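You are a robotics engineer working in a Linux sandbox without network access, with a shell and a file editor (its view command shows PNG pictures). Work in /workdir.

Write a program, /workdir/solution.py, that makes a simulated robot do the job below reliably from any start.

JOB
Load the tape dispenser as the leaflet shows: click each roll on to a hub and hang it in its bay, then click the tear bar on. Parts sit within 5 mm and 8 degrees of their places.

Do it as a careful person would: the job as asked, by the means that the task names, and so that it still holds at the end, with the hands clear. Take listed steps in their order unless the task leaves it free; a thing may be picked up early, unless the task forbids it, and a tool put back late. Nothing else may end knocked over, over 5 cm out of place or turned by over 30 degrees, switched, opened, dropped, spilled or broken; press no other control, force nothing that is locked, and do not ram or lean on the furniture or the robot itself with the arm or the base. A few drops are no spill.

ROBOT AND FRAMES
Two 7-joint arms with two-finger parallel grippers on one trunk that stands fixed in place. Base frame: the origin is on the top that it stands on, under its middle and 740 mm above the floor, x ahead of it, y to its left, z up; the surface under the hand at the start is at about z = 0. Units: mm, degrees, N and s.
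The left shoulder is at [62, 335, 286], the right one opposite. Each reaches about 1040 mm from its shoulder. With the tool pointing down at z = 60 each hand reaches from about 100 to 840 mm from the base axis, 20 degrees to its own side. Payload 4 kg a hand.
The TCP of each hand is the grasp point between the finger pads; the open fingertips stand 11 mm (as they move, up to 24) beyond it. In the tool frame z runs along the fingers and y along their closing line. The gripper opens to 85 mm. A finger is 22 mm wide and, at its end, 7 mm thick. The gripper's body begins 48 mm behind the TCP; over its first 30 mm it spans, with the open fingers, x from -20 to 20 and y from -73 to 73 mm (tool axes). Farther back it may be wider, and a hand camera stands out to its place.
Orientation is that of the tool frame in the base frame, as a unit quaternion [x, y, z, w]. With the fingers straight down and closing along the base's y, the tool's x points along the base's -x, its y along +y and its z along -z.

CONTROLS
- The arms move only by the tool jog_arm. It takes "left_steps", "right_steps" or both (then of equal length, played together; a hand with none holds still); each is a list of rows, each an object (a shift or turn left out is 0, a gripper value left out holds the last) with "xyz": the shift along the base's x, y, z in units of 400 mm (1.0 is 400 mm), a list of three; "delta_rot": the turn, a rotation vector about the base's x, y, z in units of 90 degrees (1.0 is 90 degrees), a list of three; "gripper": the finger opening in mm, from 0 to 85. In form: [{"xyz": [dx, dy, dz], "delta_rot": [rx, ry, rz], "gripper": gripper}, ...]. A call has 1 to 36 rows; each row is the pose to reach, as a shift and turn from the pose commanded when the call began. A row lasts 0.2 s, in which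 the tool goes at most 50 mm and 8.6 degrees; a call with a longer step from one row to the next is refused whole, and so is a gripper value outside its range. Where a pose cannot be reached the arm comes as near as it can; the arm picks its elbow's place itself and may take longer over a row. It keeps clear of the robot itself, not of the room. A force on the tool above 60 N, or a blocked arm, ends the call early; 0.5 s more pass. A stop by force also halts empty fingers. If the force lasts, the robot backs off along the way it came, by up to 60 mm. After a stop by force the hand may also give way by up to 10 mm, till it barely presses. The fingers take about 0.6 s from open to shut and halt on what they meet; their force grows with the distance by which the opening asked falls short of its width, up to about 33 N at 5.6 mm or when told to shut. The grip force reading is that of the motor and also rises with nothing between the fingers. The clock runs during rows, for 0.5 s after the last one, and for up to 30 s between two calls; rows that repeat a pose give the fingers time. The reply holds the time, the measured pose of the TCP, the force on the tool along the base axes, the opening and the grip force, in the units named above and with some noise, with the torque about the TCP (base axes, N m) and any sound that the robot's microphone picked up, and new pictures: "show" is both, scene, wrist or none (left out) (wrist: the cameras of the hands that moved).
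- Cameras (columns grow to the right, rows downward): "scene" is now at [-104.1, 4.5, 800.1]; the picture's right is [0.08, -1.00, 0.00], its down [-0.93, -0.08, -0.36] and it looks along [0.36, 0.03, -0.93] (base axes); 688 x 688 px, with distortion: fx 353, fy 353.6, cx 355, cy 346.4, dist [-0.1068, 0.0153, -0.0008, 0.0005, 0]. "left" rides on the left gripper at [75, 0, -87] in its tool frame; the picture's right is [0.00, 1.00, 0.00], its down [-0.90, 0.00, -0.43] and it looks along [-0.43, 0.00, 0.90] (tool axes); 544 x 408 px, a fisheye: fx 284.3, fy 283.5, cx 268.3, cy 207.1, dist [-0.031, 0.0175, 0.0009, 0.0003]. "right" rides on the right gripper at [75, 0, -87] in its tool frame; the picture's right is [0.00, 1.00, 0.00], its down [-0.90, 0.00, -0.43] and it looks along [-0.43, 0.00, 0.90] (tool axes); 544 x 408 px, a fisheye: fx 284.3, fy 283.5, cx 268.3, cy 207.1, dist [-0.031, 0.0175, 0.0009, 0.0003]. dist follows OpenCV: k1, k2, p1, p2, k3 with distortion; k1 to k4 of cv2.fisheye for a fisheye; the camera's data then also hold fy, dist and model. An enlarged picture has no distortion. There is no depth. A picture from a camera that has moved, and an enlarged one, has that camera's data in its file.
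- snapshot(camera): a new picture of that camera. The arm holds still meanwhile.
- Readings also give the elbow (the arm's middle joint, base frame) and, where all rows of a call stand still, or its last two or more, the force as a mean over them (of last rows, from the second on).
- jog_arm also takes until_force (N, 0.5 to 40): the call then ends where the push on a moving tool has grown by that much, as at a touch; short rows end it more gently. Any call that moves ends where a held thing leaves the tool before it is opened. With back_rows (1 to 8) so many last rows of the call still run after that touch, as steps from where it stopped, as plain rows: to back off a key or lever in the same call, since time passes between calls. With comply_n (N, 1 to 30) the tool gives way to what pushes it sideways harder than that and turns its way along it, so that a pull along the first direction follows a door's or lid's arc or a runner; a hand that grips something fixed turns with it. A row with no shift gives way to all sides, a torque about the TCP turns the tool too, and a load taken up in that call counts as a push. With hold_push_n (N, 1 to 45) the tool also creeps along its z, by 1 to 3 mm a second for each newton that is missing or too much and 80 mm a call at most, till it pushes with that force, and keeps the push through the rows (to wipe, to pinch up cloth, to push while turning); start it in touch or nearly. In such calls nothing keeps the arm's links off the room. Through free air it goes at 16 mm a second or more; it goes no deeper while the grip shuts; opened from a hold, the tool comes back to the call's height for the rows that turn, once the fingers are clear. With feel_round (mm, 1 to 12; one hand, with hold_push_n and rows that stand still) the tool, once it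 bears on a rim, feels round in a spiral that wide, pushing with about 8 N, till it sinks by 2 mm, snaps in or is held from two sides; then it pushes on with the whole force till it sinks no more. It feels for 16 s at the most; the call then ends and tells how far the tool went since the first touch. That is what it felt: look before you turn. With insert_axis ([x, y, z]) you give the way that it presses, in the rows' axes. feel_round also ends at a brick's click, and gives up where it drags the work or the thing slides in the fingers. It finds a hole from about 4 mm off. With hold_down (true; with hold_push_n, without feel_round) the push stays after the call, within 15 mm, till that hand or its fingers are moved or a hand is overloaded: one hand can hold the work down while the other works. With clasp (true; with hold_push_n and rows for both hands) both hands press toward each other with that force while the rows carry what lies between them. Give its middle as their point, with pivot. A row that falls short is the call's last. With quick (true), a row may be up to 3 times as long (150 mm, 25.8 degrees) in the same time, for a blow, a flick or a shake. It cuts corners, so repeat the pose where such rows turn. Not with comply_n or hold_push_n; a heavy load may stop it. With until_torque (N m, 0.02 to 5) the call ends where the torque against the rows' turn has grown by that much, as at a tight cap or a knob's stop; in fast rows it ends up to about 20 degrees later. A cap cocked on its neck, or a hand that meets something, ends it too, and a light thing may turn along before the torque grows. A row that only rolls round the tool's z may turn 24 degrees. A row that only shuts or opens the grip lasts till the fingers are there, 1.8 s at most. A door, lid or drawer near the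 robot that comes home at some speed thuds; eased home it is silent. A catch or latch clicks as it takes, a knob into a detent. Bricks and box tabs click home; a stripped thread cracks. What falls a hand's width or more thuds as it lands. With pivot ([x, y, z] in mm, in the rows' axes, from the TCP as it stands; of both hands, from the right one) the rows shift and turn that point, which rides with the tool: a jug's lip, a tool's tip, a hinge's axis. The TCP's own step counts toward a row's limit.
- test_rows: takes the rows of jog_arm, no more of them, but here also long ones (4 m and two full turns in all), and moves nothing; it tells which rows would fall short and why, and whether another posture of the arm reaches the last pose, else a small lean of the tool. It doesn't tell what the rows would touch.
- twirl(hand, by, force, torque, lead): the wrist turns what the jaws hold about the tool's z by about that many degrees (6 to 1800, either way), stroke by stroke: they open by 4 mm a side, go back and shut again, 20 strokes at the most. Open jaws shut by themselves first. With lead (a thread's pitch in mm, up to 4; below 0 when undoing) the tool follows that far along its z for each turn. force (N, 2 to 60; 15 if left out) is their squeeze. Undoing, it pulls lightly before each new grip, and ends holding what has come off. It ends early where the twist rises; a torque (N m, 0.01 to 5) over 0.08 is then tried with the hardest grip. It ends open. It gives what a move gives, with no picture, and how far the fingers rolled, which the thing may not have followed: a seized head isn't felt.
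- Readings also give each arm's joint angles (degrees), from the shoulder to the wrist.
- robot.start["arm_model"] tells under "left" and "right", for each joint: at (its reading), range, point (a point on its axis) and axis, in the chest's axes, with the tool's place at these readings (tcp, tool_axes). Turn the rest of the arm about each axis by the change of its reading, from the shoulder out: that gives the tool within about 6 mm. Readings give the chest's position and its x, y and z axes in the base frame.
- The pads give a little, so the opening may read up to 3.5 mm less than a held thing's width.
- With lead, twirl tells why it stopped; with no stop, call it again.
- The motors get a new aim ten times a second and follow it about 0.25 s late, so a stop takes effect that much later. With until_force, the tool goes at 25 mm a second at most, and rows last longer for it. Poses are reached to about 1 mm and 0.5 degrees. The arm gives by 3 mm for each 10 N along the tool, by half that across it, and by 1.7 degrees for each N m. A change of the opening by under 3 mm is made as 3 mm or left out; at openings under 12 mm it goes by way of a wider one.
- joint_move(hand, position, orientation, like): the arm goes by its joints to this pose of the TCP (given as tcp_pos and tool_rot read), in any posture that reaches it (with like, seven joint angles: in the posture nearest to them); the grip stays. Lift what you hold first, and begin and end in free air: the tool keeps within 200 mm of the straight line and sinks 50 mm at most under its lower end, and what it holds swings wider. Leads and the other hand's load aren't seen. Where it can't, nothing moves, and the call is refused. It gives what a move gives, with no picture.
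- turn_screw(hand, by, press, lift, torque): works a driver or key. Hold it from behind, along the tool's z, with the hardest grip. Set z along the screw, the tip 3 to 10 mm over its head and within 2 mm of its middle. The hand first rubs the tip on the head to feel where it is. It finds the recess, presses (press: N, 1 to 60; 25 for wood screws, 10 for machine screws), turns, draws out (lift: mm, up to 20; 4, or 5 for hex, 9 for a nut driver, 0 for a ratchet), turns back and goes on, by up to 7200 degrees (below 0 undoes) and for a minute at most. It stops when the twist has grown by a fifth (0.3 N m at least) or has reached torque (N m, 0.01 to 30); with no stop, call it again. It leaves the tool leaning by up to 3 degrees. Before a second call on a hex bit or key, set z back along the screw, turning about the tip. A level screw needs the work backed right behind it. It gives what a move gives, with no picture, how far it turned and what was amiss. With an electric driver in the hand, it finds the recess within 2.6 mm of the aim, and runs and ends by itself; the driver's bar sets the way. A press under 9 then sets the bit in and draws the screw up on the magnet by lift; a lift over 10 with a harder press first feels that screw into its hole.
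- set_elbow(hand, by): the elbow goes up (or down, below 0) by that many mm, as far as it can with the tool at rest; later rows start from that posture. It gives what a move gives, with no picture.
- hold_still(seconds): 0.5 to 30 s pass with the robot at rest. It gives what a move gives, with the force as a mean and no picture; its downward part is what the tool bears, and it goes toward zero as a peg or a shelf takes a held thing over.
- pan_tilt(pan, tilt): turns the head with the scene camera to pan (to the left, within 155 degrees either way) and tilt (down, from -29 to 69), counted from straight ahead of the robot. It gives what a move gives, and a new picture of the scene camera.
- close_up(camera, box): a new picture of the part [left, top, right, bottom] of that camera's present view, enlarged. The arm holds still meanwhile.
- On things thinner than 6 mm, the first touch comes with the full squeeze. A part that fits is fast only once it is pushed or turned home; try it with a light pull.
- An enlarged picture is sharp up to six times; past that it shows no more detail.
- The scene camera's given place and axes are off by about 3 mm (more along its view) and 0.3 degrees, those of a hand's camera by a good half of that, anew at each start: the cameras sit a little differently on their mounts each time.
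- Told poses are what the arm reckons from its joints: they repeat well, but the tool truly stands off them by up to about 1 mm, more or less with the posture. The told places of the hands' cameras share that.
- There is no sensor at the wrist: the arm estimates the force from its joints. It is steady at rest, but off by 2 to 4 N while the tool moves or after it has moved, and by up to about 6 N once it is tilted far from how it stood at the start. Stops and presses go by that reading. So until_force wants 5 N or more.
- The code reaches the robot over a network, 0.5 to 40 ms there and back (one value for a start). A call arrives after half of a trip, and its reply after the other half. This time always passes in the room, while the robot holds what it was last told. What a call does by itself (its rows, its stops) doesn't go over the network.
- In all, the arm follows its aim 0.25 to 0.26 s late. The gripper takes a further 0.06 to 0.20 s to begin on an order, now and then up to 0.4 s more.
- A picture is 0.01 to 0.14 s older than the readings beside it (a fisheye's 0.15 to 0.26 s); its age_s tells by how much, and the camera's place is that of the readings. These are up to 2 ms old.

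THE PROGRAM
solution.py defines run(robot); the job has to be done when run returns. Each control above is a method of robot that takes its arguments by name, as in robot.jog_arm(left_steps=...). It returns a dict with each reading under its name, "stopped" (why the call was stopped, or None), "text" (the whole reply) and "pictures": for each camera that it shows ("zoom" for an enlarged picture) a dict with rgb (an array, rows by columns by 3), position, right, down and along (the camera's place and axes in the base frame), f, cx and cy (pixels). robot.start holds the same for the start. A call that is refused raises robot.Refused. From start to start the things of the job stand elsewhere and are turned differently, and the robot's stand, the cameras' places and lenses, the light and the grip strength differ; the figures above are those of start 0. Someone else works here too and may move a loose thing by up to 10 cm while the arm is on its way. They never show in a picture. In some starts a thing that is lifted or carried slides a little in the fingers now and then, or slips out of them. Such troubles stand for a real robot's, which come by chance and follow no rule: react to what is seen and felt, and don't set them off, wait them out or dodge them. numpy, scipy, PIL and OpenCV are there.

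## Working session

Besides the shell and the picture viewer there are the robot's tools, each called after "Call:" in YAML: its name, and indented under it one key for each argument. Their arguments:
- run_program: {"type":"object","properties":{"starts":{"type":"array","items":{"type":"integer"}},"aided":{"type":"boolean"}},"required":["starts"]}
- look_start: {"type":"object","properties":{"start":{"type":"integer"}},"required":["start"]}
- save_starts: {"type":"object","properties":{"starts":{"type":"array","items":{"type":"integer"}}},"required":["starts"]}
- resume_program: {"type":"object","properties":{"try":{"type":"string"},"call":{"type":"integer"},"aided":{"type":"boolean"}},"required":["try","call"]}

Start 0 reads:
time_s: 0.0
left_tcp_pos: [363.1, 100.4, 343.0]
left_tool_rot: [0.0, 1.0, 0.0, 0.0]
left_contact_force: [0.0, 0.0, 0.0]
left_ft_torque: [0.0, 0.0, 0.0]
left_grip_width: 85.2
left_grip_force: 0.0
left_joint angles: [16.5, 11.1, -25.3, 88.7, 4.8, 81.3, 137.9]
left_elbow: [135.9, 314.1, 698.9]
right_tcp_pos: [468.3, -276.0, 293.2]
right_tool_rot: [0.0, 1.0, 0.0, 0.0]
right_contact_force: [0.0, 0.0, 0.0]
right_ft_torque: [0.0, 0.0, 0.0]
right_grip_width: 85.2
right_grip_force: 0.1
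right_joint angles: [-39.7, 37.6, -82.5, 89.8, 37.4, 85.6, 135.8]
right_elbow: [247.0, -499.0, 622.9]
chest position: [-0.1, -0.0, 285.7]
chest axes: [[1.0, 0.0004, 0.0], [-0.0004, 1.0, 0.0], [0.0, 0.0, 1.0]]
head pan, tilt: [4.6, 68.6]
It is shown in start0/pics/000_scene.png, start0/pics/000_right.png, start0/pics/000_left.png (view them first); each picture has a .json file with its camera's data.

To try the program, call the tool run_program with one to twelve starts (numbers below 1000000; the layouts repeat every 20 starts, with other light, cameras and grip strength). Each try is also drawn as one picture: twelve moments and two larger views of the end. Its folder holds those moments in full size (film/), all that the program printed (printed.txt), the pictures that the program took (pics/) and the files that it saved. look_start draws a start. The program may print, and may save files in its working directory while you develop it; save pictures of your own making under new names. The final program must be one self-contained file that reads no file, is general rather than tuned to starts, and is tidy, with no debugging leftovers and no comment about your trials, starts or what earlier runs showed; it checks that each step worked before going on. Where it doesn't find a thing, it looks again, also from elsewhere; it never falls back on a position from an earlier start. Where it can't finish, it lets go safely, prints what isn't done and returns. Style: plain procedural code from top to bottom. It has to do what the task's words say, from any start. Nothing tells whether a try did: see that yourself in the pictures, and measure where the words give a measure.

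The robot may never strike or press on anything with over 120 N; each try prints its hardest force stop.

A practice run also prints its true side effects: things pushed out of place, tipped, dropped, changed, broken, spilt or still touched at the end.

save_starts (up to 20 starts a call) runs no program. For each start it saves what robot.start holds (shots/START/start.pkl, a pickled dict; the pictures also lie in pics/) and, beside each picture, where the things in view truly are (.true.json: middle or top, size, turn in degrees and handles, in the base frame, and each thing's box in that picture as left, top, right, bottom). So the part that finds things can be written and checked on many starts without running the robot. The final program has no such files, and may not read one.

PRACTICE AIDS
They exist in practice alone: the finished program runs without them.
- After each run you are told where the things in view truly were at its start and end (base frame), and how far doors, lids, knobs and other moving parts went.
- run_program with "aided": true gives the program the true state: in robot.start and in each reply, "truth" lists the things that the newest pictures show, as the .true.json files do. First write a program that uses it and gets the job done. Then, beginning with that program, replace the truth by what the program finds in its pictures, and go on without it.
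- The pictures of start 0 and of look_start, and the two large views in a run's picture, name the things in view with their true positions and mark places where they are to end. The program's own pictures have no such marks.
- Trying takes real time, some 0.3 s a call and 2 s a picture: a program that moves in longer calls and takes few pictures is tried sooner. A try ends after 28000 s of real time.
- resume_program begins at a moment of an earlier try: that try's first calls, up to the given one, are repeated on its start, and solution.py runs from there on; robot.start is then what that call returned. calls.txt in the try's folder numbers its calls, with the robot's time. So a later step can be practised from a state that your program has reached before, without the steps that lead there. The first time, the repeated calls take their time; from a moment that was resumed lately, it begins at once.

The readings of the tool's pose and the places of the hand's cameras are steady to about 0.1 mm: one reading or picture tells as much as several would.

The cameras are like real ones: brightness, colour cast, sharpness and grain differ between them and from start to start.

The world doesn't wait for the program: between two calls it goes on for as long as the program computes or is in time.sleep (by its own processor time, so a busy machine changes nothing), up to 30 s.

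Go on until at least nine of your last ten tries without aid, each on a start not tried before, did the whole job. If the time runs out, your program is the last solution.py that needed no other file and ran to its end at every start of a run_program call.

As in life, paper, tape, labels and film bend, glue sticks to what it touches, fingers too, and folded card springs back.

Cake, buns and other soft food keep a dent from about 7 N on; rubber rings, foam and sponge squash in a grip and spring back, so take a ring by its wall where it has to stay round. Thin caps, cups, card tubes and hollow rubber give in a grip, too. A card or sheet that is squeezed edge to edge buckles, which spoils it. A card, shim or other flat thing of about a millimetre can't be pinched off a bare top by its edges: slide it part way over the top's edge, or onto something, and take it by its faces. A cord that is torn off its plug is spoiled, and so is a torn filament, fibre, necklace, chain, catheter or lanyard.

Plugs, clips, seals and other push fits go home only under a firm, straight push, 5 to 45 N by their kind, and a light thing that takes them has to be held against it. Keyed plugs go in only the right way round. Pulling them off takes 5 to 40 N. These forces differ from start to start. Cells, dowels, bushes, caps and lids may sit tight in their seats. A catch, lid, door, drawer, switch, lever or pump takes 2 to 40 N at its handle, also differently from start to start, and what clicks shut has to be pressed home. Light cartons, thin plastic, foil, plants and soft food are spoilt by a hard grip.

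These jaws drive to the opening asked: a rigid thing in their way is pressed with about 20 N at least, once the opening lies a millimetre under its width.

```bash
cd /workdir; ls -laR . | head -50; cat start0/pics/*.json
```

```text
.:
total 16
drwxr-xr-x  4 agent agent 4096 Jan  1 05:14 .
drwxr-xr-x 22 root  root  4096 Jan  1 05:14 ..
drwxr-xr-x  2 agent agent 4096 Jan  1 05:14 pics
drwxr-xr-x  3 agent agent 4096 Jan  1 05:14 start0

./pics:
total 8
drwxr-xr-x 2 agent agent 4096 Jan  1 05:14 .
drwxr-xr-x 4 agent agent 4096 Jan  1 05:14 ..

./start0:
total 12
drwxr-xr-x 3 agent agent 4096 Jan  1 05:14 .
drwxr-xr-x 4 agent agent 4096 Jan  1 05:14 ..
drwxr-xr-x 2 agent agent 4096 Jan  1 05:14 pics

./start0/pics:
total 1312
drwxr-xr-x 2 agent agent   4096 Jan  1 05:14 .
drwxr-xr-x 3 agent agent   4096 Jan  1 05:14 ..
-rw-r--r-- 1 agent agent    266 Jan  1  1970 000_left.json
-rw-r--r-- 1 agent agent 370596 Jan  1  1970 000_left.png
-rw-r--r-- 1 agent agent    269 Jan  1  1970 000_right.json
-rw-r--r-- 1 agent agent 376997 Jan  1  1970 000_right.png
-rw-r--r-- 1 agent agent    273 Jan  1  1970 000_scene.json
-rw-r--r-- 1 agent agent 566806 Jan  1  1970 000_scene.png
{"position": [287.8, 99.7, 429.8], "right": [-0.0011, 1.0, -0.0014], "down": [0.9023, 0.0016, 0.431], "along": [0.431, -0.0008, -0.9023], "f": 284.3, "cx": 268.3, "cy": 207.1, "fy": 283.5, "dist": [-0.031, 0.0175, 0.0009, 0.0003], "model": "fisheye", "age_s": 0.197}{"position": [393.3, -276.6, 380.5], "right": [-0.0013, 1.0, -0.0005], "down": [0.9024, 0.0014, 0.4308], "along": [0.4308, 0.0001, -0.9024], "f": 284.3, "cx": 268.3, "cy": 207.1, "fy": 283.5, "dist": [-0.031, 0.0175, 0.0009, 0.0003], "model": "fisheye", "age_s": 0.229}{"position": [-104.1, 4.5, 800.1], "right": [0.0813, -0.9967, 0.0], "down": [-0.9281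, -0.0757, -0.3646], "along": [0.3633, 0.0296, -0.9312], "f": 353.0, "cx": 355.0, "cy": 346.4, "fy": 353.6, "dist": [-0.1068, 0.0153, -0.0008, 0.0005, 0], "model": "radial", "age_s": 0.036}
```

View /workdir/start0/pics/000_scene.png

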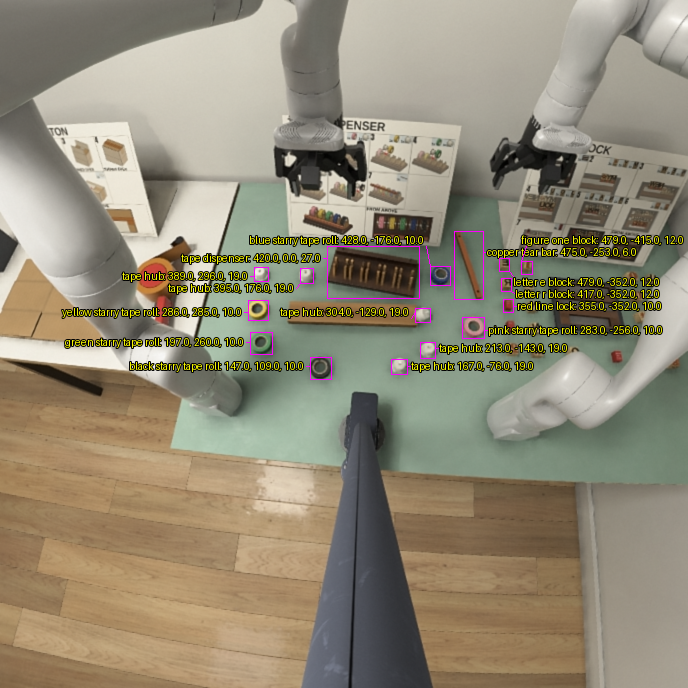

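View /workdir/start0/pics/000_right.png

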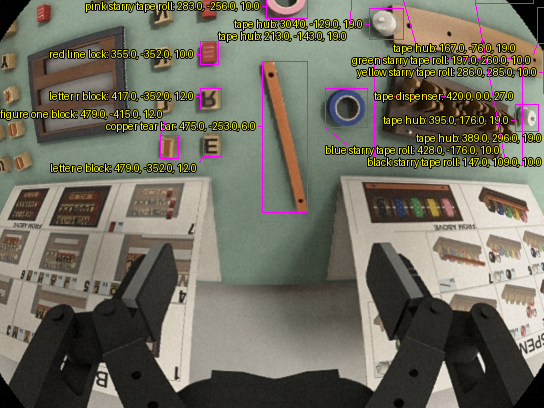

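View /workdir/start0/pics/000_left.png

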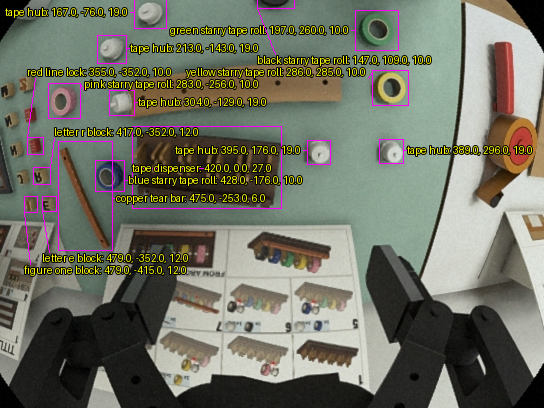

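Call:
save_starts:
  starts: [0,1,2,3,4,5,6,7,8,9,10,11,12,13,14,15,16,17,18,19]

```text
shots/0: start.pkl, pics/000_scene.true.json, pics/000_right.true.json, pics/000_left.true.json
shots/1: start.pkl, pics/000_scene.true.json, pics/000_right.true.json, pics/000_left.true.json
shots/2: start.pkl, pics/000_scene.true.json, pics/000_right.true.json, pics/000_left.true.json
shots/3: start.pkl, pics/000_scene.true.json, pics/000_right.true.json, pics/000_left.true.json
shots/4: start.pkl, pics/000_scene.true.json, pics/000_right.true.json, pics/000_left.true.json
shots/5: start.pkl, pics/000_scene.true.json, pics/000_right.true.json, pics/000_left.true.json
shots/6: start.pkl, pics/000_scene.true.json, pics/000_right.true.json, pics/000_left.true.json
shots/7: start.pkl, pics/000_scene.true.json, pics/000_right.true.json, pics/000_left.true.json
shots/8: start.pkl, pics/000_scene.true.json, pics/000_right.true.json, pics/000_left.true.json
shots/9: start.pkl, pics/000_scene.true.json, pics/000_right.true.json, pics/000_left.true.json
shots/10: start.pkl, pics/000_scene.true.json, pics/000_right.true.json, pics/000_left.true.json
shots/11: start.pkl, pics/000_scene.true.json, pics/000_right.true.json, pics/000_left.true.json
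shots/12: start.pkl, pics/000_scene.true.json, pics/000_right.true.json, pics/000_left.true.json
shots/13: start.pkl, pics/000_scene.true.json, pics/000_right.true.json, pics/000_left.true.json
shots/14: start.pkl, pics/000_scene.true.json, pics/000_right.true.json, pics/000_left.true.json
shots/15: start.pkl, pics/000_scene.true.json, pics/000_right.true.json, pics/000_left.true.json
shots/16: start.pkl, pics/000_scene.true.json, pics/000_right.true.json, pics/000_left.true.json
shots/17: start.pkl, pics/000_scene.true.json, pics/000_right.true.json, pics/000_left.true.json
shots/18: start.pkl, pics/000_scene.true.json, pics/000_right.true.json, pics/000_left.true.json
shots/19: start.pkl, pics/000_scene.true.json, pics/000_right.true.json, pics/000_left.true.json
```

```bash
cd /workdir; ls -R shots | head -40; nproc; free -g; python3 -c "import cv2,scipy,numpy,sys;print(cv2.__version__,scipy.__version__,numpy.__version__,sys.version)"; pip list 2>/dev/null
```

```text
shots:
0
1
10
11
12
13
14
15
16
17
18
19
2
3
4
5
6
7
8
9

shots/0:
pics
start.pkl

shots/0/pics:
000_left.json
000_left.png
000_left.true.json
000_right.json
000_right.png
000_right.true.json
000_scene.json
000_scene.png
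000_scene.true.json

shots/1:
pics
start.pkl
2
               total        used        free      shared  buff/cache   available
Mem:               3           0           3           0           0           3
Swap:              0           0           0
4.12.0 1.16.1 2.3.5 3.13.15 (main, Aug  5 2026, 12:25:43) [GCC 15.3.0]
```

```bash
cd /workdir; cat shots/0/pics/000_scene.true.json; echo; python3 -c "
import pickle
s=pickle.load(open('shots/0/start.pkl','rb'))
for k,v in s.items():
    if k=='pictures':
        for c,p in v.items(): print(c,{a:(b.shape if a=='rgb' else b) for a,b in p.items()})
    else: print(k,repr(v)[:3000])
"
```

```text
{"time_s": 0.0, "things": [{"name": "tape dispenser", "centre": [420.0, 0.0, 27.0], "size": [228.0, 100.0, 54.0], "yaw": 83.0, "tilt": 0, "foot_top_z": [0.0, 54.0], "box": [327, 246, 419, 298]}, {"name": "tape hub", "centre": [389.0, 296.0, 19.0], "size": [36.0, 36.0, 37.0], "yaw": 95.0, "tilt": 0, "foot_top_z": [0.0, 37.0], "box": [254, 267, 268, 281]}, {"name": "tape hub", "centre": [304.0, -129.0, 19.0], "size": [36.0, 36.0, 37.0], "yaw": -44.0, "tilt": 34, "foot_top_z": [-11.0, 48.0], "box": [415, 308, 430, 322]}, {"name": "tape hub", "centre": [395.0, 176.0, 19.0], "size": [36.0, 36.0, 37.0], "yaw": -40.0, "tilt": 0, "foot_top_z": [0.0, 37.0], "box": [300, 268, 313, 283]}, {"name": "tape hub", "centre": [167.0, -76.0, 19.0], "size": [36.0, 36.0, 37.0], "yaw": -79.0, "tilt": 0, "foot_top_z": [0.0, 37.0], "box": [391, 359, 407, 374]}, {"name": "tape hub", "centre": [213.0, -143.0, 19.0], "size": [36.0, 36.0, 37.0], "yaw": 86.0, "tilt": 0, "foot_top_z": [0.0, 37.0], "box": [420, 342, 435, 358]}, {"name": "pink starry tape roll", "centre": [283.0, -256.0, 10.0], "size": [49.0, 49.0, 19.0], "yaw": 72.0, "tilt": 0, "foot_top_z": [0.0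, 19.0], "box": [462, 317, 484, 338]}, {"name": "yellow starry tape roll", "centre": [286.0, 285.0, 10.0], "size": [47.0, 47.0, 19.0], "yaw": -83.0, "tilt": 0, "foot_top_z": [0.0, 19.0], "box": [248, 300, 268, 320]}, {"name": "green starry tape roll", "centre": [197.0, 260.0, 10.0], "size": [50.0, 50.0, 19.0], "yaw": 134.0, "tilt": 0, "foot_top_z": [0.0, 19.0], "box": [250, 332, 272, 354]}, {"name": "blue starry tape roll", "centre": [428.0, -176.0, 10.0], "size": [48.0, 48.0, 19.0], "yaw": 13.0, "tilt": 0, "foot_top_z": [0.0, 19.0], "box": [430, 266, 450, 285]}, {"name": "black starry tape roll", "centre": [147.0, 109.0, 10.0], "size": [49.0, 49.0, 19.0], "yaw": -72.0, "tilt": 0, "foot_top_z": [0.0, 19.0], "box": [310, 357, 331, 379]}, {"name": "copper tear bar", "centre": [475.0, -253.0, 6.0], "size": [216.0, 14.0, 11.0], "yaw": -166.0, "tilt": 0, "foot_top_z": [0.0, 11.0], "box": [454, 231, 483, 299]}, {"name": "letter e block", "centre": [479.0, -352.0, 12.0], "size": [19.0, 26.0, 23.0], "yaw": -92.0, "tilt": 0, "foot_top_z": [0.0, 23.0], "box": [499, 258, 509, 271]}, {"name": "letter r block", "centre": [417.0, -352.0, 12.0], "size": [21.0, 26.0, 23.0], "yaw": -90.0, "tilt": 0, "foot_top_z": [0.0, 23.0], "box": [501, 278, 511, 291]}, {"name": "figure one block", "centre": [479.0, -415.0, 12.0], "size": [18.0, 26.0, 23.0], "yaw": -100.0, "tilt": 0, "foot_top_z": [0.0, 23.0], "box": [521, 261, 532, 274]}, {"name": "red line lock", "centre": [355.0, -352.0, 10.0], "size": [16.0, 26.0, 19.0], "yaw": -90.0, "tilt": 0, "foot_top_z": [0.0, 19.0], "box": [503, 299, 513, 312]}]}
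stopped None
text 'time_s: 0.0\nleft_tcp_pos: [363.1, 100.4, 343.0]\nleft_tool_rot: [0.0, 1.0, 0.0, 0.0]\nleft_contact_force: [0.0, 0.0, 0.0]\nleft_ft_torque: [0.0, 0.0, 0.0]\nleft_grip_width: 85.2\nleft_grip_force: 0.0\nleft_joint angles: [16.5, 11.1, -25.3, 88.7, 4.8, 81.3, 137.9]\nleft_elbow: [135.9, 314.1, 698.9]\nright_tcp_pos: [468.3, -276.0, 293.2]\nright_tool_rot: [0.0, 1.0, 0.0, 0.0]\nright_contact_force: [0.0, 0.0, 0.0]\nright_ft_torque: [0.0, 0.0, 0.0]\nright_grip_width: 85.2\nright_grip_force: 0.1\nright_joint angles: [-39.7, 37.6, -82.5, 89.8, 37.4, 85.6, 135.8]\nright_elbow: [247.0, -499.0, 622.9]\nchest position: [-0.1, -0.0, 285.7]\nchest axes: [[1.0, 0.0004, 0.0], [-0.0004, 1.0, 0.0], [0.0, 0.0, 1.0]]\nhead pan, tilt: [4.6, 68.6]'
time_s 0.0
left_tcp_pos [363.1, 100.4, 343.0]
left_tool_rot [0.0, 1.0, 0.0, 0.0]
left_contact_force [0.0, 0.0, 0.0]
left_ft_torque [0.0, 0.0, 0.0]
left_grip_width 85.2
left_grip_force 0.0
left_joint angles [16.5, 11.1, -25.3, 88.7, 4.8, 81.3, 137.9]
left_elbow [135.9, 314.1, 698.9]
right_tcp_pos [468.3, -276.0, 293.2]
right_tool_rot [0.0, 1.0, 0.0, 0.0]
right_contact_force [0.0, 0.0, 0.0]
right_ft_torque [0.0, 0.0, 0.0]
right_grip_width 85.2
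right_grip_force 0.1
right_joint angles [-39.7, 37.6, -82.5, 89.8, 37.4, 85.6, 135.8]
right_elbow [247.0, -499.0, 622.9]
chest position [-0.1, -0.0, 285.7]
chest axes [[1.0, 0.0004, 0.0], [-0.0004, 1.0, 0.0], [0.0, 0.0, 1.0]]
head pan, tilt [4.6, 68.6]
scene {'position': array([-104.1,    4.5,  800.1]), 'right': array([ 0.0813, -0.9967,  0.    ]), 'down': array([-0.9281, -0.0757, -0.3646]), 'along': array([ 0.3633,  0.0296, -0.9312]), 'f': 353.0, 'cx': 355.0, 'cy': 346.4, 'fy': 353.6, 'dist': array([-0.1068,  0.0153, -0.0008,  0.0005,  0.    ]), 'model': 'radial', 'age_s': 0.036, 'rgb': (688, 688, 3)}
right {'position': array([ 393.3, -276.6,  380.5]), 'right': array([-1.3e-03,  1.0e+00, -5.0e-04]), 'down': array([0.9024, 0.0014, 0.4308]), 'along': array([ 4.308e-01,  1.000e-04, -9.024e-01]), 'f': 284.3, 'cx': 268.3, 'cy': 207.1, 'fy': 283.5, 'dist': array([-0.031 ,  0.0175,  0.0009,  0.0003]), 'model': 'fisheye', 'age_s': 0.229, 'rgb': (408, 544, 3)}
left {'position': array([287.8,  99.7, 429.8]), 'right': array([-0.0011,  1.    , -0.0014]), 'down': array([0.9023, 0.0016, 0.431 ]), 'along': array([ 4.310e-01, -8.000e-04, -9.023e-01]), 'f': 284.3, 'cx': 268.3, 'cy': 207.1, 'fy': 283.5, 'dist': array([-0.031 ,  0.0175,  0.0009,  0.0003]), 'model': 'fisheye', 'age_s': 0.197, 'rgb': (408, 544, 3)}
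arm_model {'left': {'at': [16.47, 11.07, -25.31, 88.65, 4.76, 81.3, 137.9], 'range': [[-175.0, 175.0], [-126.0, 126.0], [-175.0, 175.0], [2.0, 145.0], [-175.0, 175.0], [-117.0, 117.0], [-175.0, 175.0]], 'point': [[60.0, 330.0, -128.3], [61.5, 335.2, 0.0], [102.1, 329.8, 206.5], [136.6, 313.6, 413.5], [285.3, 170.7, 382.7], [362.9, 100.4, 366.7], [362.9, 100.2, 199.3]], 'axis': [[0.0, 0.0, -1.0], [0.2835, 0.959, 0.0], [0.1841, -0.0544, 0.9814], [0.6586, 0.748, -0.082], [0.7338, -0.6625, -0.1504], [0.6702, 0.7422, -0.0001], [0.0006, -0.0006, -1.0]], 'slides': [False, False, False, False, False, False, False], 'tcp': [363.0, 100.1, 57.2], 'tool_axes': [[-1.0, -0.0004, -0.0006], [-0.0004, 1.0, -0.0006], [0.0006, -0.0006, -1.0]]}, 'right': {'at': [-39.66, 37.61, -82.48, 89.78, 37.37, 85.55, 135.79], 'range': [[-175.0, 175.0], [-126.0, 126.0], [-175.0, 175.0], [2.0, 145.0], [-175.0, 175.0], [-117.0, 117.0], [-175.0, 175.0]], 'point': [[60.0, -330.0, -128.3], [56.6, -334.1, 0.0], [151.3, -421.0, 166.7], [246.9, -499.1, 337.2], [392.4, -350.3, 325.1], [468.0, -276.5, 316.9], [468.0, -276.3, 149.5]], 'axis': [[0.0, 0.0, 1.0], [0.6382, 0.7698, 0.0], [-0.4698, 0.3895, -0.7922], [-0.521, 0.6021, 0.605], [-0.7144, -0.6955, 0.0768], [-0.6976, 0.7165, -0.0001], [-0.0006, -0.0004, 1.0]], 'slides': [False, False, False, False, False, False, False], 'tcp': [468.1, -276.3, 7.4], 'tool_axes': [[-1.0, -0.0004, -0.0006], [-0.0004, 1.0, 0.0004], [0.0006, 0.0004, -1.0]]}}
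```

```bash
cd /workdir; mkdir -p v; python3 -c "
from PIL import Image
for g in range(2):
    M=Image.new('RGB',(520*3,330*4))
    for i in range(10):
        im=Image.open(f'shots/{g*10+i}/pics/000_scene.png').crop((100,100,620,430))
        M.paste(im,((i%3)*520,(i//3)*330))
    M.save(f'v/all{g}.png')
"
```

```text
(no output)
```

View /workdir/v/all0.png

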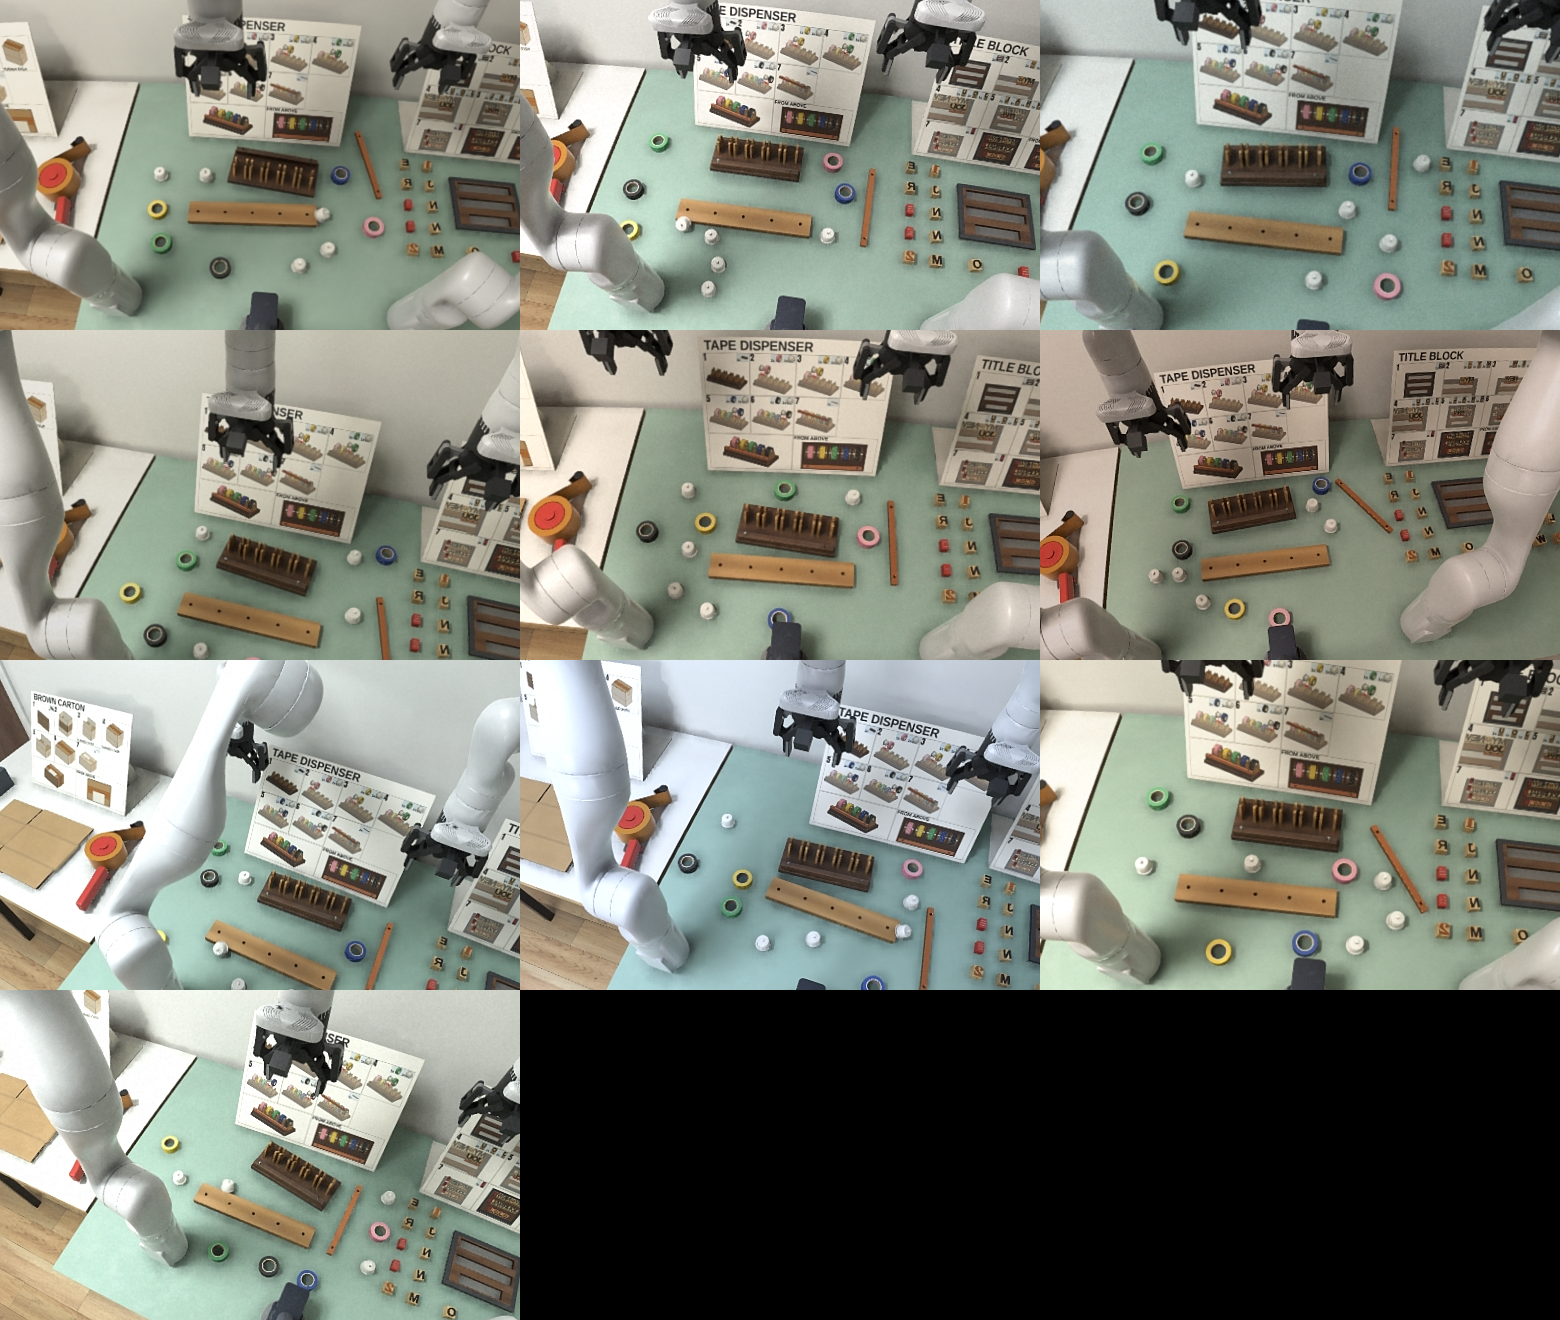

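View /workdir/v/all1.png

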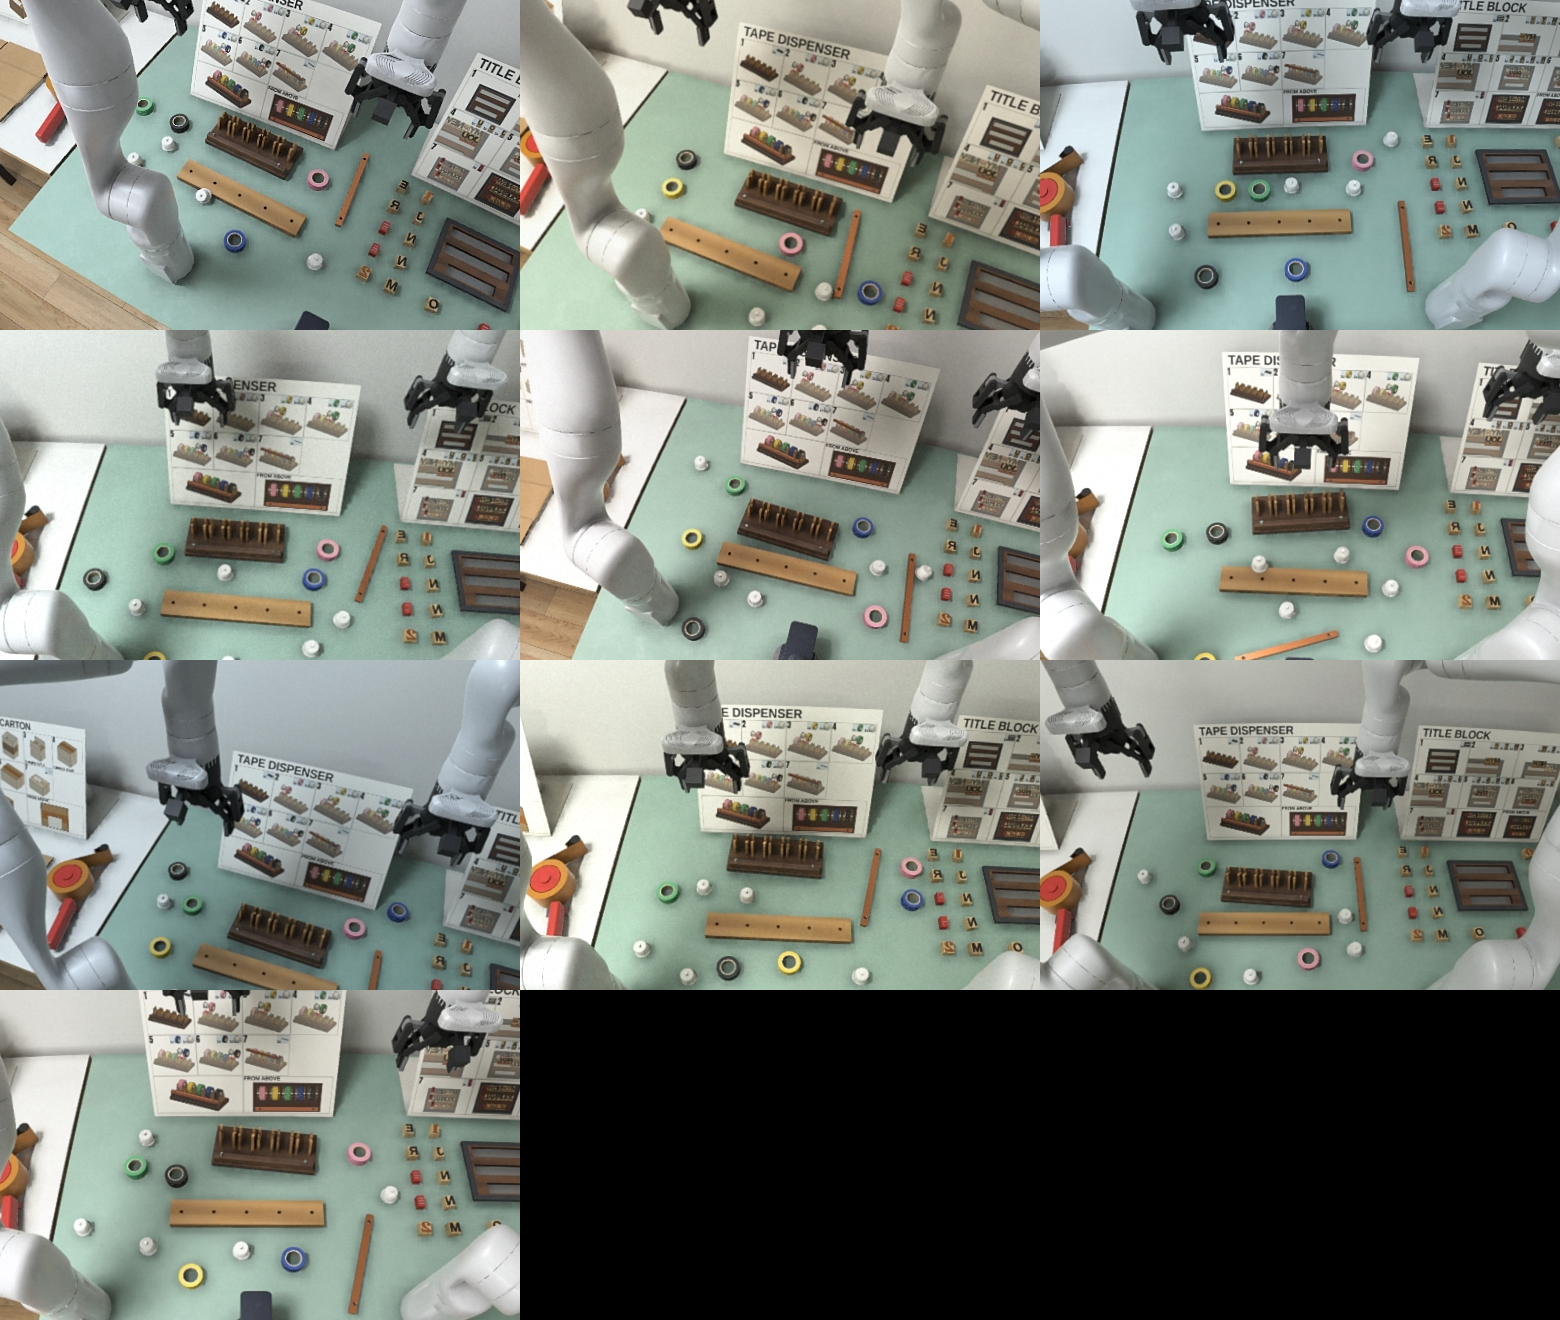

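```bash
cd /workdir; cat > tl.py <<'E'
import json,glob
for i in range(20):
    T={}
    for c in ('scene','left','right'):
        for t in json.load(open(f'shots/{i}/pics/000_{c}.true.json'))['things']:
            T[(t['name'],tuple(t['centre']))]=t
    print('--',i)
    s=[]
    for (n,c),t in T.items():
        if any(k in n for k in ('tape','tear')):
            s.append(f"{n.replace(' starry tape roll','').replace('tape ','').replace('copper tear ','')}{[int(x) for x in c]}"+(f"y{t['yaw']:.0f}" if 'disp' in n or 'bar' in n else '')+(f"T{t['tilt']}" if t['tilt'] else ''))
    print(' '.join(s).replace(', ',','))
    print('   others:',sorted({n for n,c in T if not any(k in n for k in ('tape','tear','block','lock'))}))
E
python3 tl.py
```

```text
-- 0
dispenser[420,0,27]y83 hub[389,296,19] hub[304,-129,19]T34 hub[395,176,19] hub[167,-76,19] hub[213,-143,19] pink[283,-256,10] yellow[286,285,10] green[197,260,10] blue[428,-176,10] black[147,109,10] bar[475,-253,6]y-166
   others: []
-- 1
dispenser[443,139,27]y-90 hub[86,184,19] hub[227,279,19]T36 hub[254,-60,19] hub[145,174,19] hub[209,204,19] pink[461,-53,10] yellow[195,407,10] green[455,407,10] blue[375,-91,10] black[306,431,10] bar[352,-151,6]y-3 leaflet[624,116,133]
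   others: ['hub holder']
-- 2
dispenser[429,122,27]y-84 hub[372,290,19] hub[175,7,19] hub[270,-134,19] hub[335,-46,19] hub[472,-201,19] pink[180,-134,10] yellow[155,295,10] green[429,401,10] blue[429,-67,10] black[300,397,10] bar[460,-141,6]y179
   others: []
-- 3
dispenser[419,114,27]y-96 hub[165,198,19] hub[466,295,19] hub[489,-93,19] hub[176,-24,19] hub[330,-108,19] pink[154,81,10] yellow[259,406,10] green[379,308,10] blue[520,-170,10] black[174,309,10] bar[290,-185,6]y-169 leaflet[633,133,133]
   others: []
-- 4
dispenser[317,12,27]y-95 hub[248,232,19] hub[149,246,19] hub[405,260,19] hub[109,169,19] hub[415,-138,19] pink[312,-174,10] yellow[319,205,10] green[424,27,10] blue[101,16,10] black[288,340,10] bar[309,-232,6]y-180 leaflet[578,17,133]
   others: []
-- 5
dispenser[426,41,27]y-85 hub[258,236,19] hub[179,179,19] hub[262,296,19] hub[414,-124,19] hub[344,-162,19] pink[114,1,10] yellow[151,104,10] green[473,235,10] blue[479,-159,10] black[330,230,10] bar[403,-264,6]y32 leaflet[624,20,133]
   others: ['hub holder']
-- 6
dispenser[448,153,27]y-88 hub[162,198,19] hub[441,325,19] hub[190,82,19] hub[223,281,19]T37 hub[261,-125,19] pink[105,60,10] yellow[179,434,10] green[510,445,10] blue[364,-12,10] black[402,412,10] bar[372,-70,6]y0 leaflet[623,161,133]
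   others: []
-- 7
dispenser[395,48,27]y-86 hub[191,25,19] hub[437,334,19] hub[145,131,19] hub[273,-169,19]T37 hub[355,-174,19] pink[450,-162,10] yellow[285,233,10] green[206,233,10] blue[126,-130,10] black[284,382,10] bar[251,-233,6]y4 leaflet[608,-80,133]
   others: []
-- 8
dispenser[385,76,27]y-92 hub[281,136,19] hub[253,360,19] hub[192,-159,19] hub[133,-84,19] hub[273,-132,19] pink[287,-52,10] yellow[91,172,10] green[421,370,10] blue[126,13,10] black[358,287,10] bar[311,-163,6]y31 leaflet[569,102,133]
   others: []
-- 9
dispenser[379,118,27]y-101 hub[137,423,19] hub[269,268,18]T29 hub[210,-140,19] hub[238,398,19] hub[416,-134,19] pink[312,-139,10] yellow[324,478,10] green[97,210,10] blue[119,-16,10] black[113,81,10] bar[313,-47,6]y-3
   others: ['type leaflet']
-- 10
dispenser[412,320,27]y-91 hub[142,415,19] hub[231,555,19] hub[311,509,19] hub[203,52,19] hub[224,352,18]T32 pink[397,136,10] yellow[135,583,10] green[386,642,10] blue[163,230,10] black[382,523,10] bar[419,52,6]y4
   others: []
-- 11
dispenser[385,197,27]y-88 hub[220,483,19] hub[168,422,18]T28 hub[110,152,19] hub[125,27,19] hub[211,48,19] pink[285,151,10] yellow[315,460,10] green[78,440,10] blue[245,-39,10] black[402,471,10] bar[319,32,6]y7 leaflet[565,193,133]
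   others: []
-- 12
dispenser[449,15,27]y-90 hub[249,249,19] hub[356,264,19] hub[358,-10,19] hub[347,-155,19] hub[484,-261,19] pink[425,-184,10] yellow[350,143,10] green[349,65,10] blue[153,-13,10] black[143,178,10] bar[206,-261,6]y-2
   others: []
-- 13
dispenser[388,89,27]y-90 hub[198,284,19] hub[297,102,19] hub[208,-158,19] hub[92,72,19] hub[139,-94,19] pink[376,-127,10] yellow[80,222,10] green[336,251,10] blue[298,-96,10] black[257,397,10] bar[357,-231,6]y-20 leaflet[577,52,133]
   others: ['type leaflet']
-- 14
dispenser[317,90,27]y-94 hub[446,357,19] hub[267,-137,19] hub[282,-244,18]T28 hub[125,119,19] hub[152,207,19] pink[149,-149,10] yellow[231,306,10] green[403,250,10] blue[364,-86,10] black[24,232,10] bar[219,-217,6]y-178 leaflet[579,51,133]
   others: []
-- 15
dispenser[445,13,27]y-84 hub[298,96,26]T4 hub[132,-149,19] hub[255,-191,19] hub[332,-86,19] hub[196,30,19] pink[337,-255,10] yellow[72,188,10] green[357,306,10] blue[414,-159,10] black[379,203,10] bar[118,28,6]y108
   others: ['hub holder']
-- 16
dispenser[375,116,27]y-92 hub[170,84,19] hub[168,204,19] hub[372,415,19] hub[152,283,19] hub[156,-27,19] pink[445,-49,10] yellow[253,367,10] green[387,344,10] blue[527,-144,10] black[476,425,10] bar[298,-115,6]y0
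   others: []
-- 17
dispenser[456,35,27]y-93 hub[142,203,19] hub[358,197,19] hub[199,314,19] hub[161,-157,19] hub[341,95,19] pink[437,-293,10] yellow[184,-6,10] green[343,282,10] blue[349,-286,10] black[166,121,10] bar[386,-194,6]y-13 leaflet[624,20,133]
   others: []
-- 18
dispenser[370,65,27]y-94 hub[399,394,19] hub[131,95,19] hub[209,257,19] hub[283,-130,19] hub[196,-148,19] pink[174,-37,10] yellow[126,210,10] green[429,231,10] blue[455,-104,10] black[318,313,10] bar[355,-175,6]y0 leaflet[623,31,133]
   others: []
-- 19
dispenser[422,-19,27]y-96 hub[230,363,19] hub[450,250,19] hub[181,29,19] hub[189,219,19] hub[309,-286,19] pink[413,-229,10] yellow[127,128,10] green[376,267,10] blue[163,-74,10] black[354,175,10] bar[160,-213,6]y-15 leaflet[616,31,133]
   others: []
```

```bash
cd /workdir; cat > solution.py <<'E'
import numpy as np
from PIL import Image
def run(robot):
    def sv(r,n):
        for k,p in r['pictures'].items():
            print(n,k,{a:(b.shape if a=='rgb' else b) for a,b in p.items()})
    print(robot.start.get('truth'))
    r=robot.close_up(camera='scene',box=[280,105,480,260]); sv(r,'a'); print(r['text'])
    for b in ([285,120,375,185],[375,125,465,190],[280,165,370,215],[350,165,440,215],[280,200,370,255],[365,205,455,260],[310,265,430,335],[300,320,445,370],[430,270,500,370],[255,255,325,325]):
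        r=robot.close_up(camera='scene',box=b); sv(r,'a')
E
```

```text
(no output)
```

Call:
run_program:
  starts: [4]
  aided: true

```text
start 4: the program ran to its end; ended at 0 s after 11 calls; force stops 0; side effects: none; picture: runs/002_start4/film.png
truly, at the start (base frame, mm): tape dispenser middle [317.0, 12.0, 27.0], turned -95.0 degrees; tape hub middle [248.0, 232.0, 19.0], turned -117.0 degrees; tape hub middle [149.0, 246.0, 19.0], turned -103.0 degrees; tape hub middle [405.0, 260.0, 19.0], turned 147.0 degrees; tape hub middle [109.0, 169.0, 19.0], turned 9.0 degrees; tape hub middle [415.0, -138.0, 19.0], turned 178.0 degrees; pink starry tape roll middle [312.0, -174.0, 10.0], turned -80.0 degrees; yellow starry tape roll middle [319.0, 205.0, 10.0], turned -93.0 degrees; green starry tape roll middle [424.0, 27.0, 10.0], turned -31.0 degrees; blue starry tape roll middle [101.0, 16.0, 10.0], turned 179.0 degrees; black starry tape roll middle [288.0, 340.0, 10.0], turned 39.0 degrees; copper tear bar middle [309.0, -232.0, 6.0], turned -180.0 degrees; tape leaflet middle [578.0, 17.0, 133.0], turned -88.0 degrees; letter e block middle [429.0, -352.0, 12.0], turned -92.0 degrees; letter r block middle [367.0, -352.0, 12.0], turned -90.0 degrees; red line lock middle [305.0, -352.0, 10.0], turned -90.0 degrees
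truly, at the end (base frame, mm): tape dispenser middle [317.0, 12.0, 27.0], turned -95.0 degrees; tape hub middle [248.0, 232.0, 19.0], turned -117.0 degrees; tape hub middle [149.0, 246.0, 19.0], turned -103.0 degrees; tape hub middle [405.0, 260.0, 19.0], turned 147.0 degrees; tape hub middle [109.0, 169.0, 19.0], turned 9.0 degrees; tape hub middle [415.0, -138.0, 19.0], turned 178.0 degrees; pink starry tape roll middle [312.0, -174.0, 10.0], turned -80.0 degrees; yellow starry tape roll middle [319.0, 205.0, 10.0], turned -93.0 degrees; green starry tape roll middle [424.0, 27.0, 10.0], turned -31.0 degrees; blue starry tape roll middle [101.0, 16.0, 10.0], turned 179.0 degrees; black starry tape roll middle [288.0, 340.0, 10.0], turned 39.0 degrees; copper tear bar middle [309.0, -232.0, 6.0], turned -180.0 degrees; tape leaflet middle [578.0, 17.0, 133.0], turned -88.0 degrees; letter e block middle [429.0, -352.0, 12.0], turned -92.0 degrees; letter r block middle [367.0, -352.0, 12.0], turned -90.0 degrees; red line lock middle [305.0, -352.0, 10.0], turned -90.0 degrees
g': array([ 0.3614,  0.027 , -0.932 ]), 'f': 2812.7, 'cx': 536.3, 'cy': 1811.0, 'age_s': 0.106, 'rgb': (688, 688, 3)}
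a zoom {'position': array([-104.3,    4.1,  800. ]), 'right': array([ 0.0746, -0.9972,  0.    ]), 'down': array([-0.9294, -0.0695, -0.3624]), 'along': array([ 0.3613,  0.027 , -0.932 ]), 'f': 2786.1, 'cx': -148.1, 'cy': 1761.8, 'age_s': 0.103, 'rgb': (688, 688, 3)}
a zoom {'position': array([-104.3,    4.1,  800. ]), 'right': array([ 0.0746, -0.9972,  0.    ]), 'down': array([-0.9294, -0.0695, -0.3624]), 'along': array([ 0.3613,  0.027 , -0.932 ]), 'f': 2848.8, 'cx': 574.2, 'cy': 1529.8, 'age_s': 0.076, 'rgb': (688, 688, 3)}
a zoom {'position': array([-104.3,    4.1,  800. ]), 'right': array([ 0.0746, -0.9972,  0.    ]), 'down': array([-0.9294, -0.0695, -0.3624]), 'along': array([ 0.3613,  0.027 , -0.932 ]), 'f': 2845.8, 'cx': 38.3, 'cy': 1528.9, 'age_s': 0.106, 'rgb': (688, 688, 3)}
a zoom {'position': array([-104.3,    4.1,  800. ]), 'right': array([ 0.0746, -0.9972,  0.    ]), 'down': array([-0.9294, -0.0695, -0.3624]), 'along': array([ 0.3613,  0.027 , -0.932 ]), 'f': 2873.5, 'cx': 573.9, 'cy': 1246.7, 'age_s': 0.093, 'rgb': (688, 688, 3)}
a zoom {'position': array([-104.3,    4.1,  800. ]), 'right': array([ 0.0746, -0.9972,  0.    ]), 'down': array([-0.9294, -0.0695, -0.3624]), 'along': array([ 0.3613,  0.027 , -0.932 ]), 'f': 2861.2, 'cx': -75.0, 'cy': 1205.7, 'age_s': 0.089, 'rgb': (688, 688, 3)}
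a zoom {'position': array([-104.3,    4.1,  800. ]), 'right': array([ 0.0746, -0.9972,  0.    ]), 'down': array([-0.9294, -0.0695, -0.3624]), 'along': array([ 0.3613,  0.027 , -0.932 ]), 'f': 2179.9, 'cx': 257.5, 'cy': 609.4, 'age_s': 0.086, 'rgb': (688, 688, 3)}
a zoom {'position': array([-104.3,    4.1,  800. ]), 'right': array([ 0.0746, -0.9972,  0.    ]), 'down': array([-0.9294, -0.0695, -0.3624]), 'along': array([ 0.3613,  0.027 , -0.932 ]), 'f': 1808.7, 'cx': 260.4, 'cy': 350.4, 'age_s': 0.082, 'rgb': (688, 688, 3)}
a zoom {'position': array([-104.3,    4.1,  800. ]), 'right': array([ 0.0746, -0.9972,  0.    ]), 'down': array([-0.9294, -0.0695, -0.3624]), 'along': array([ 0.3613,  0.027 , -0.932 ]), 'f': 2590.4, 'cx': -410.5, 'cy': 525.5, 'age_s': 0.079, 'rgb': (688, 688, 3)}
a zoom {'position': array([-104.3,    4.1,  800. ]), 'right': array([ 0.0746, -0.9972,  0.    ]), 'down': array([-0.9294, -0.0695, -0.3624]), 'along': array([ 0.3613,  0.027 , -0.932 ]), 'f': 3698.0, 'cx': 978.2, 'cy': 892.9, 'age_s': 0.099, 'rgb': (688, 688, 3)}
```

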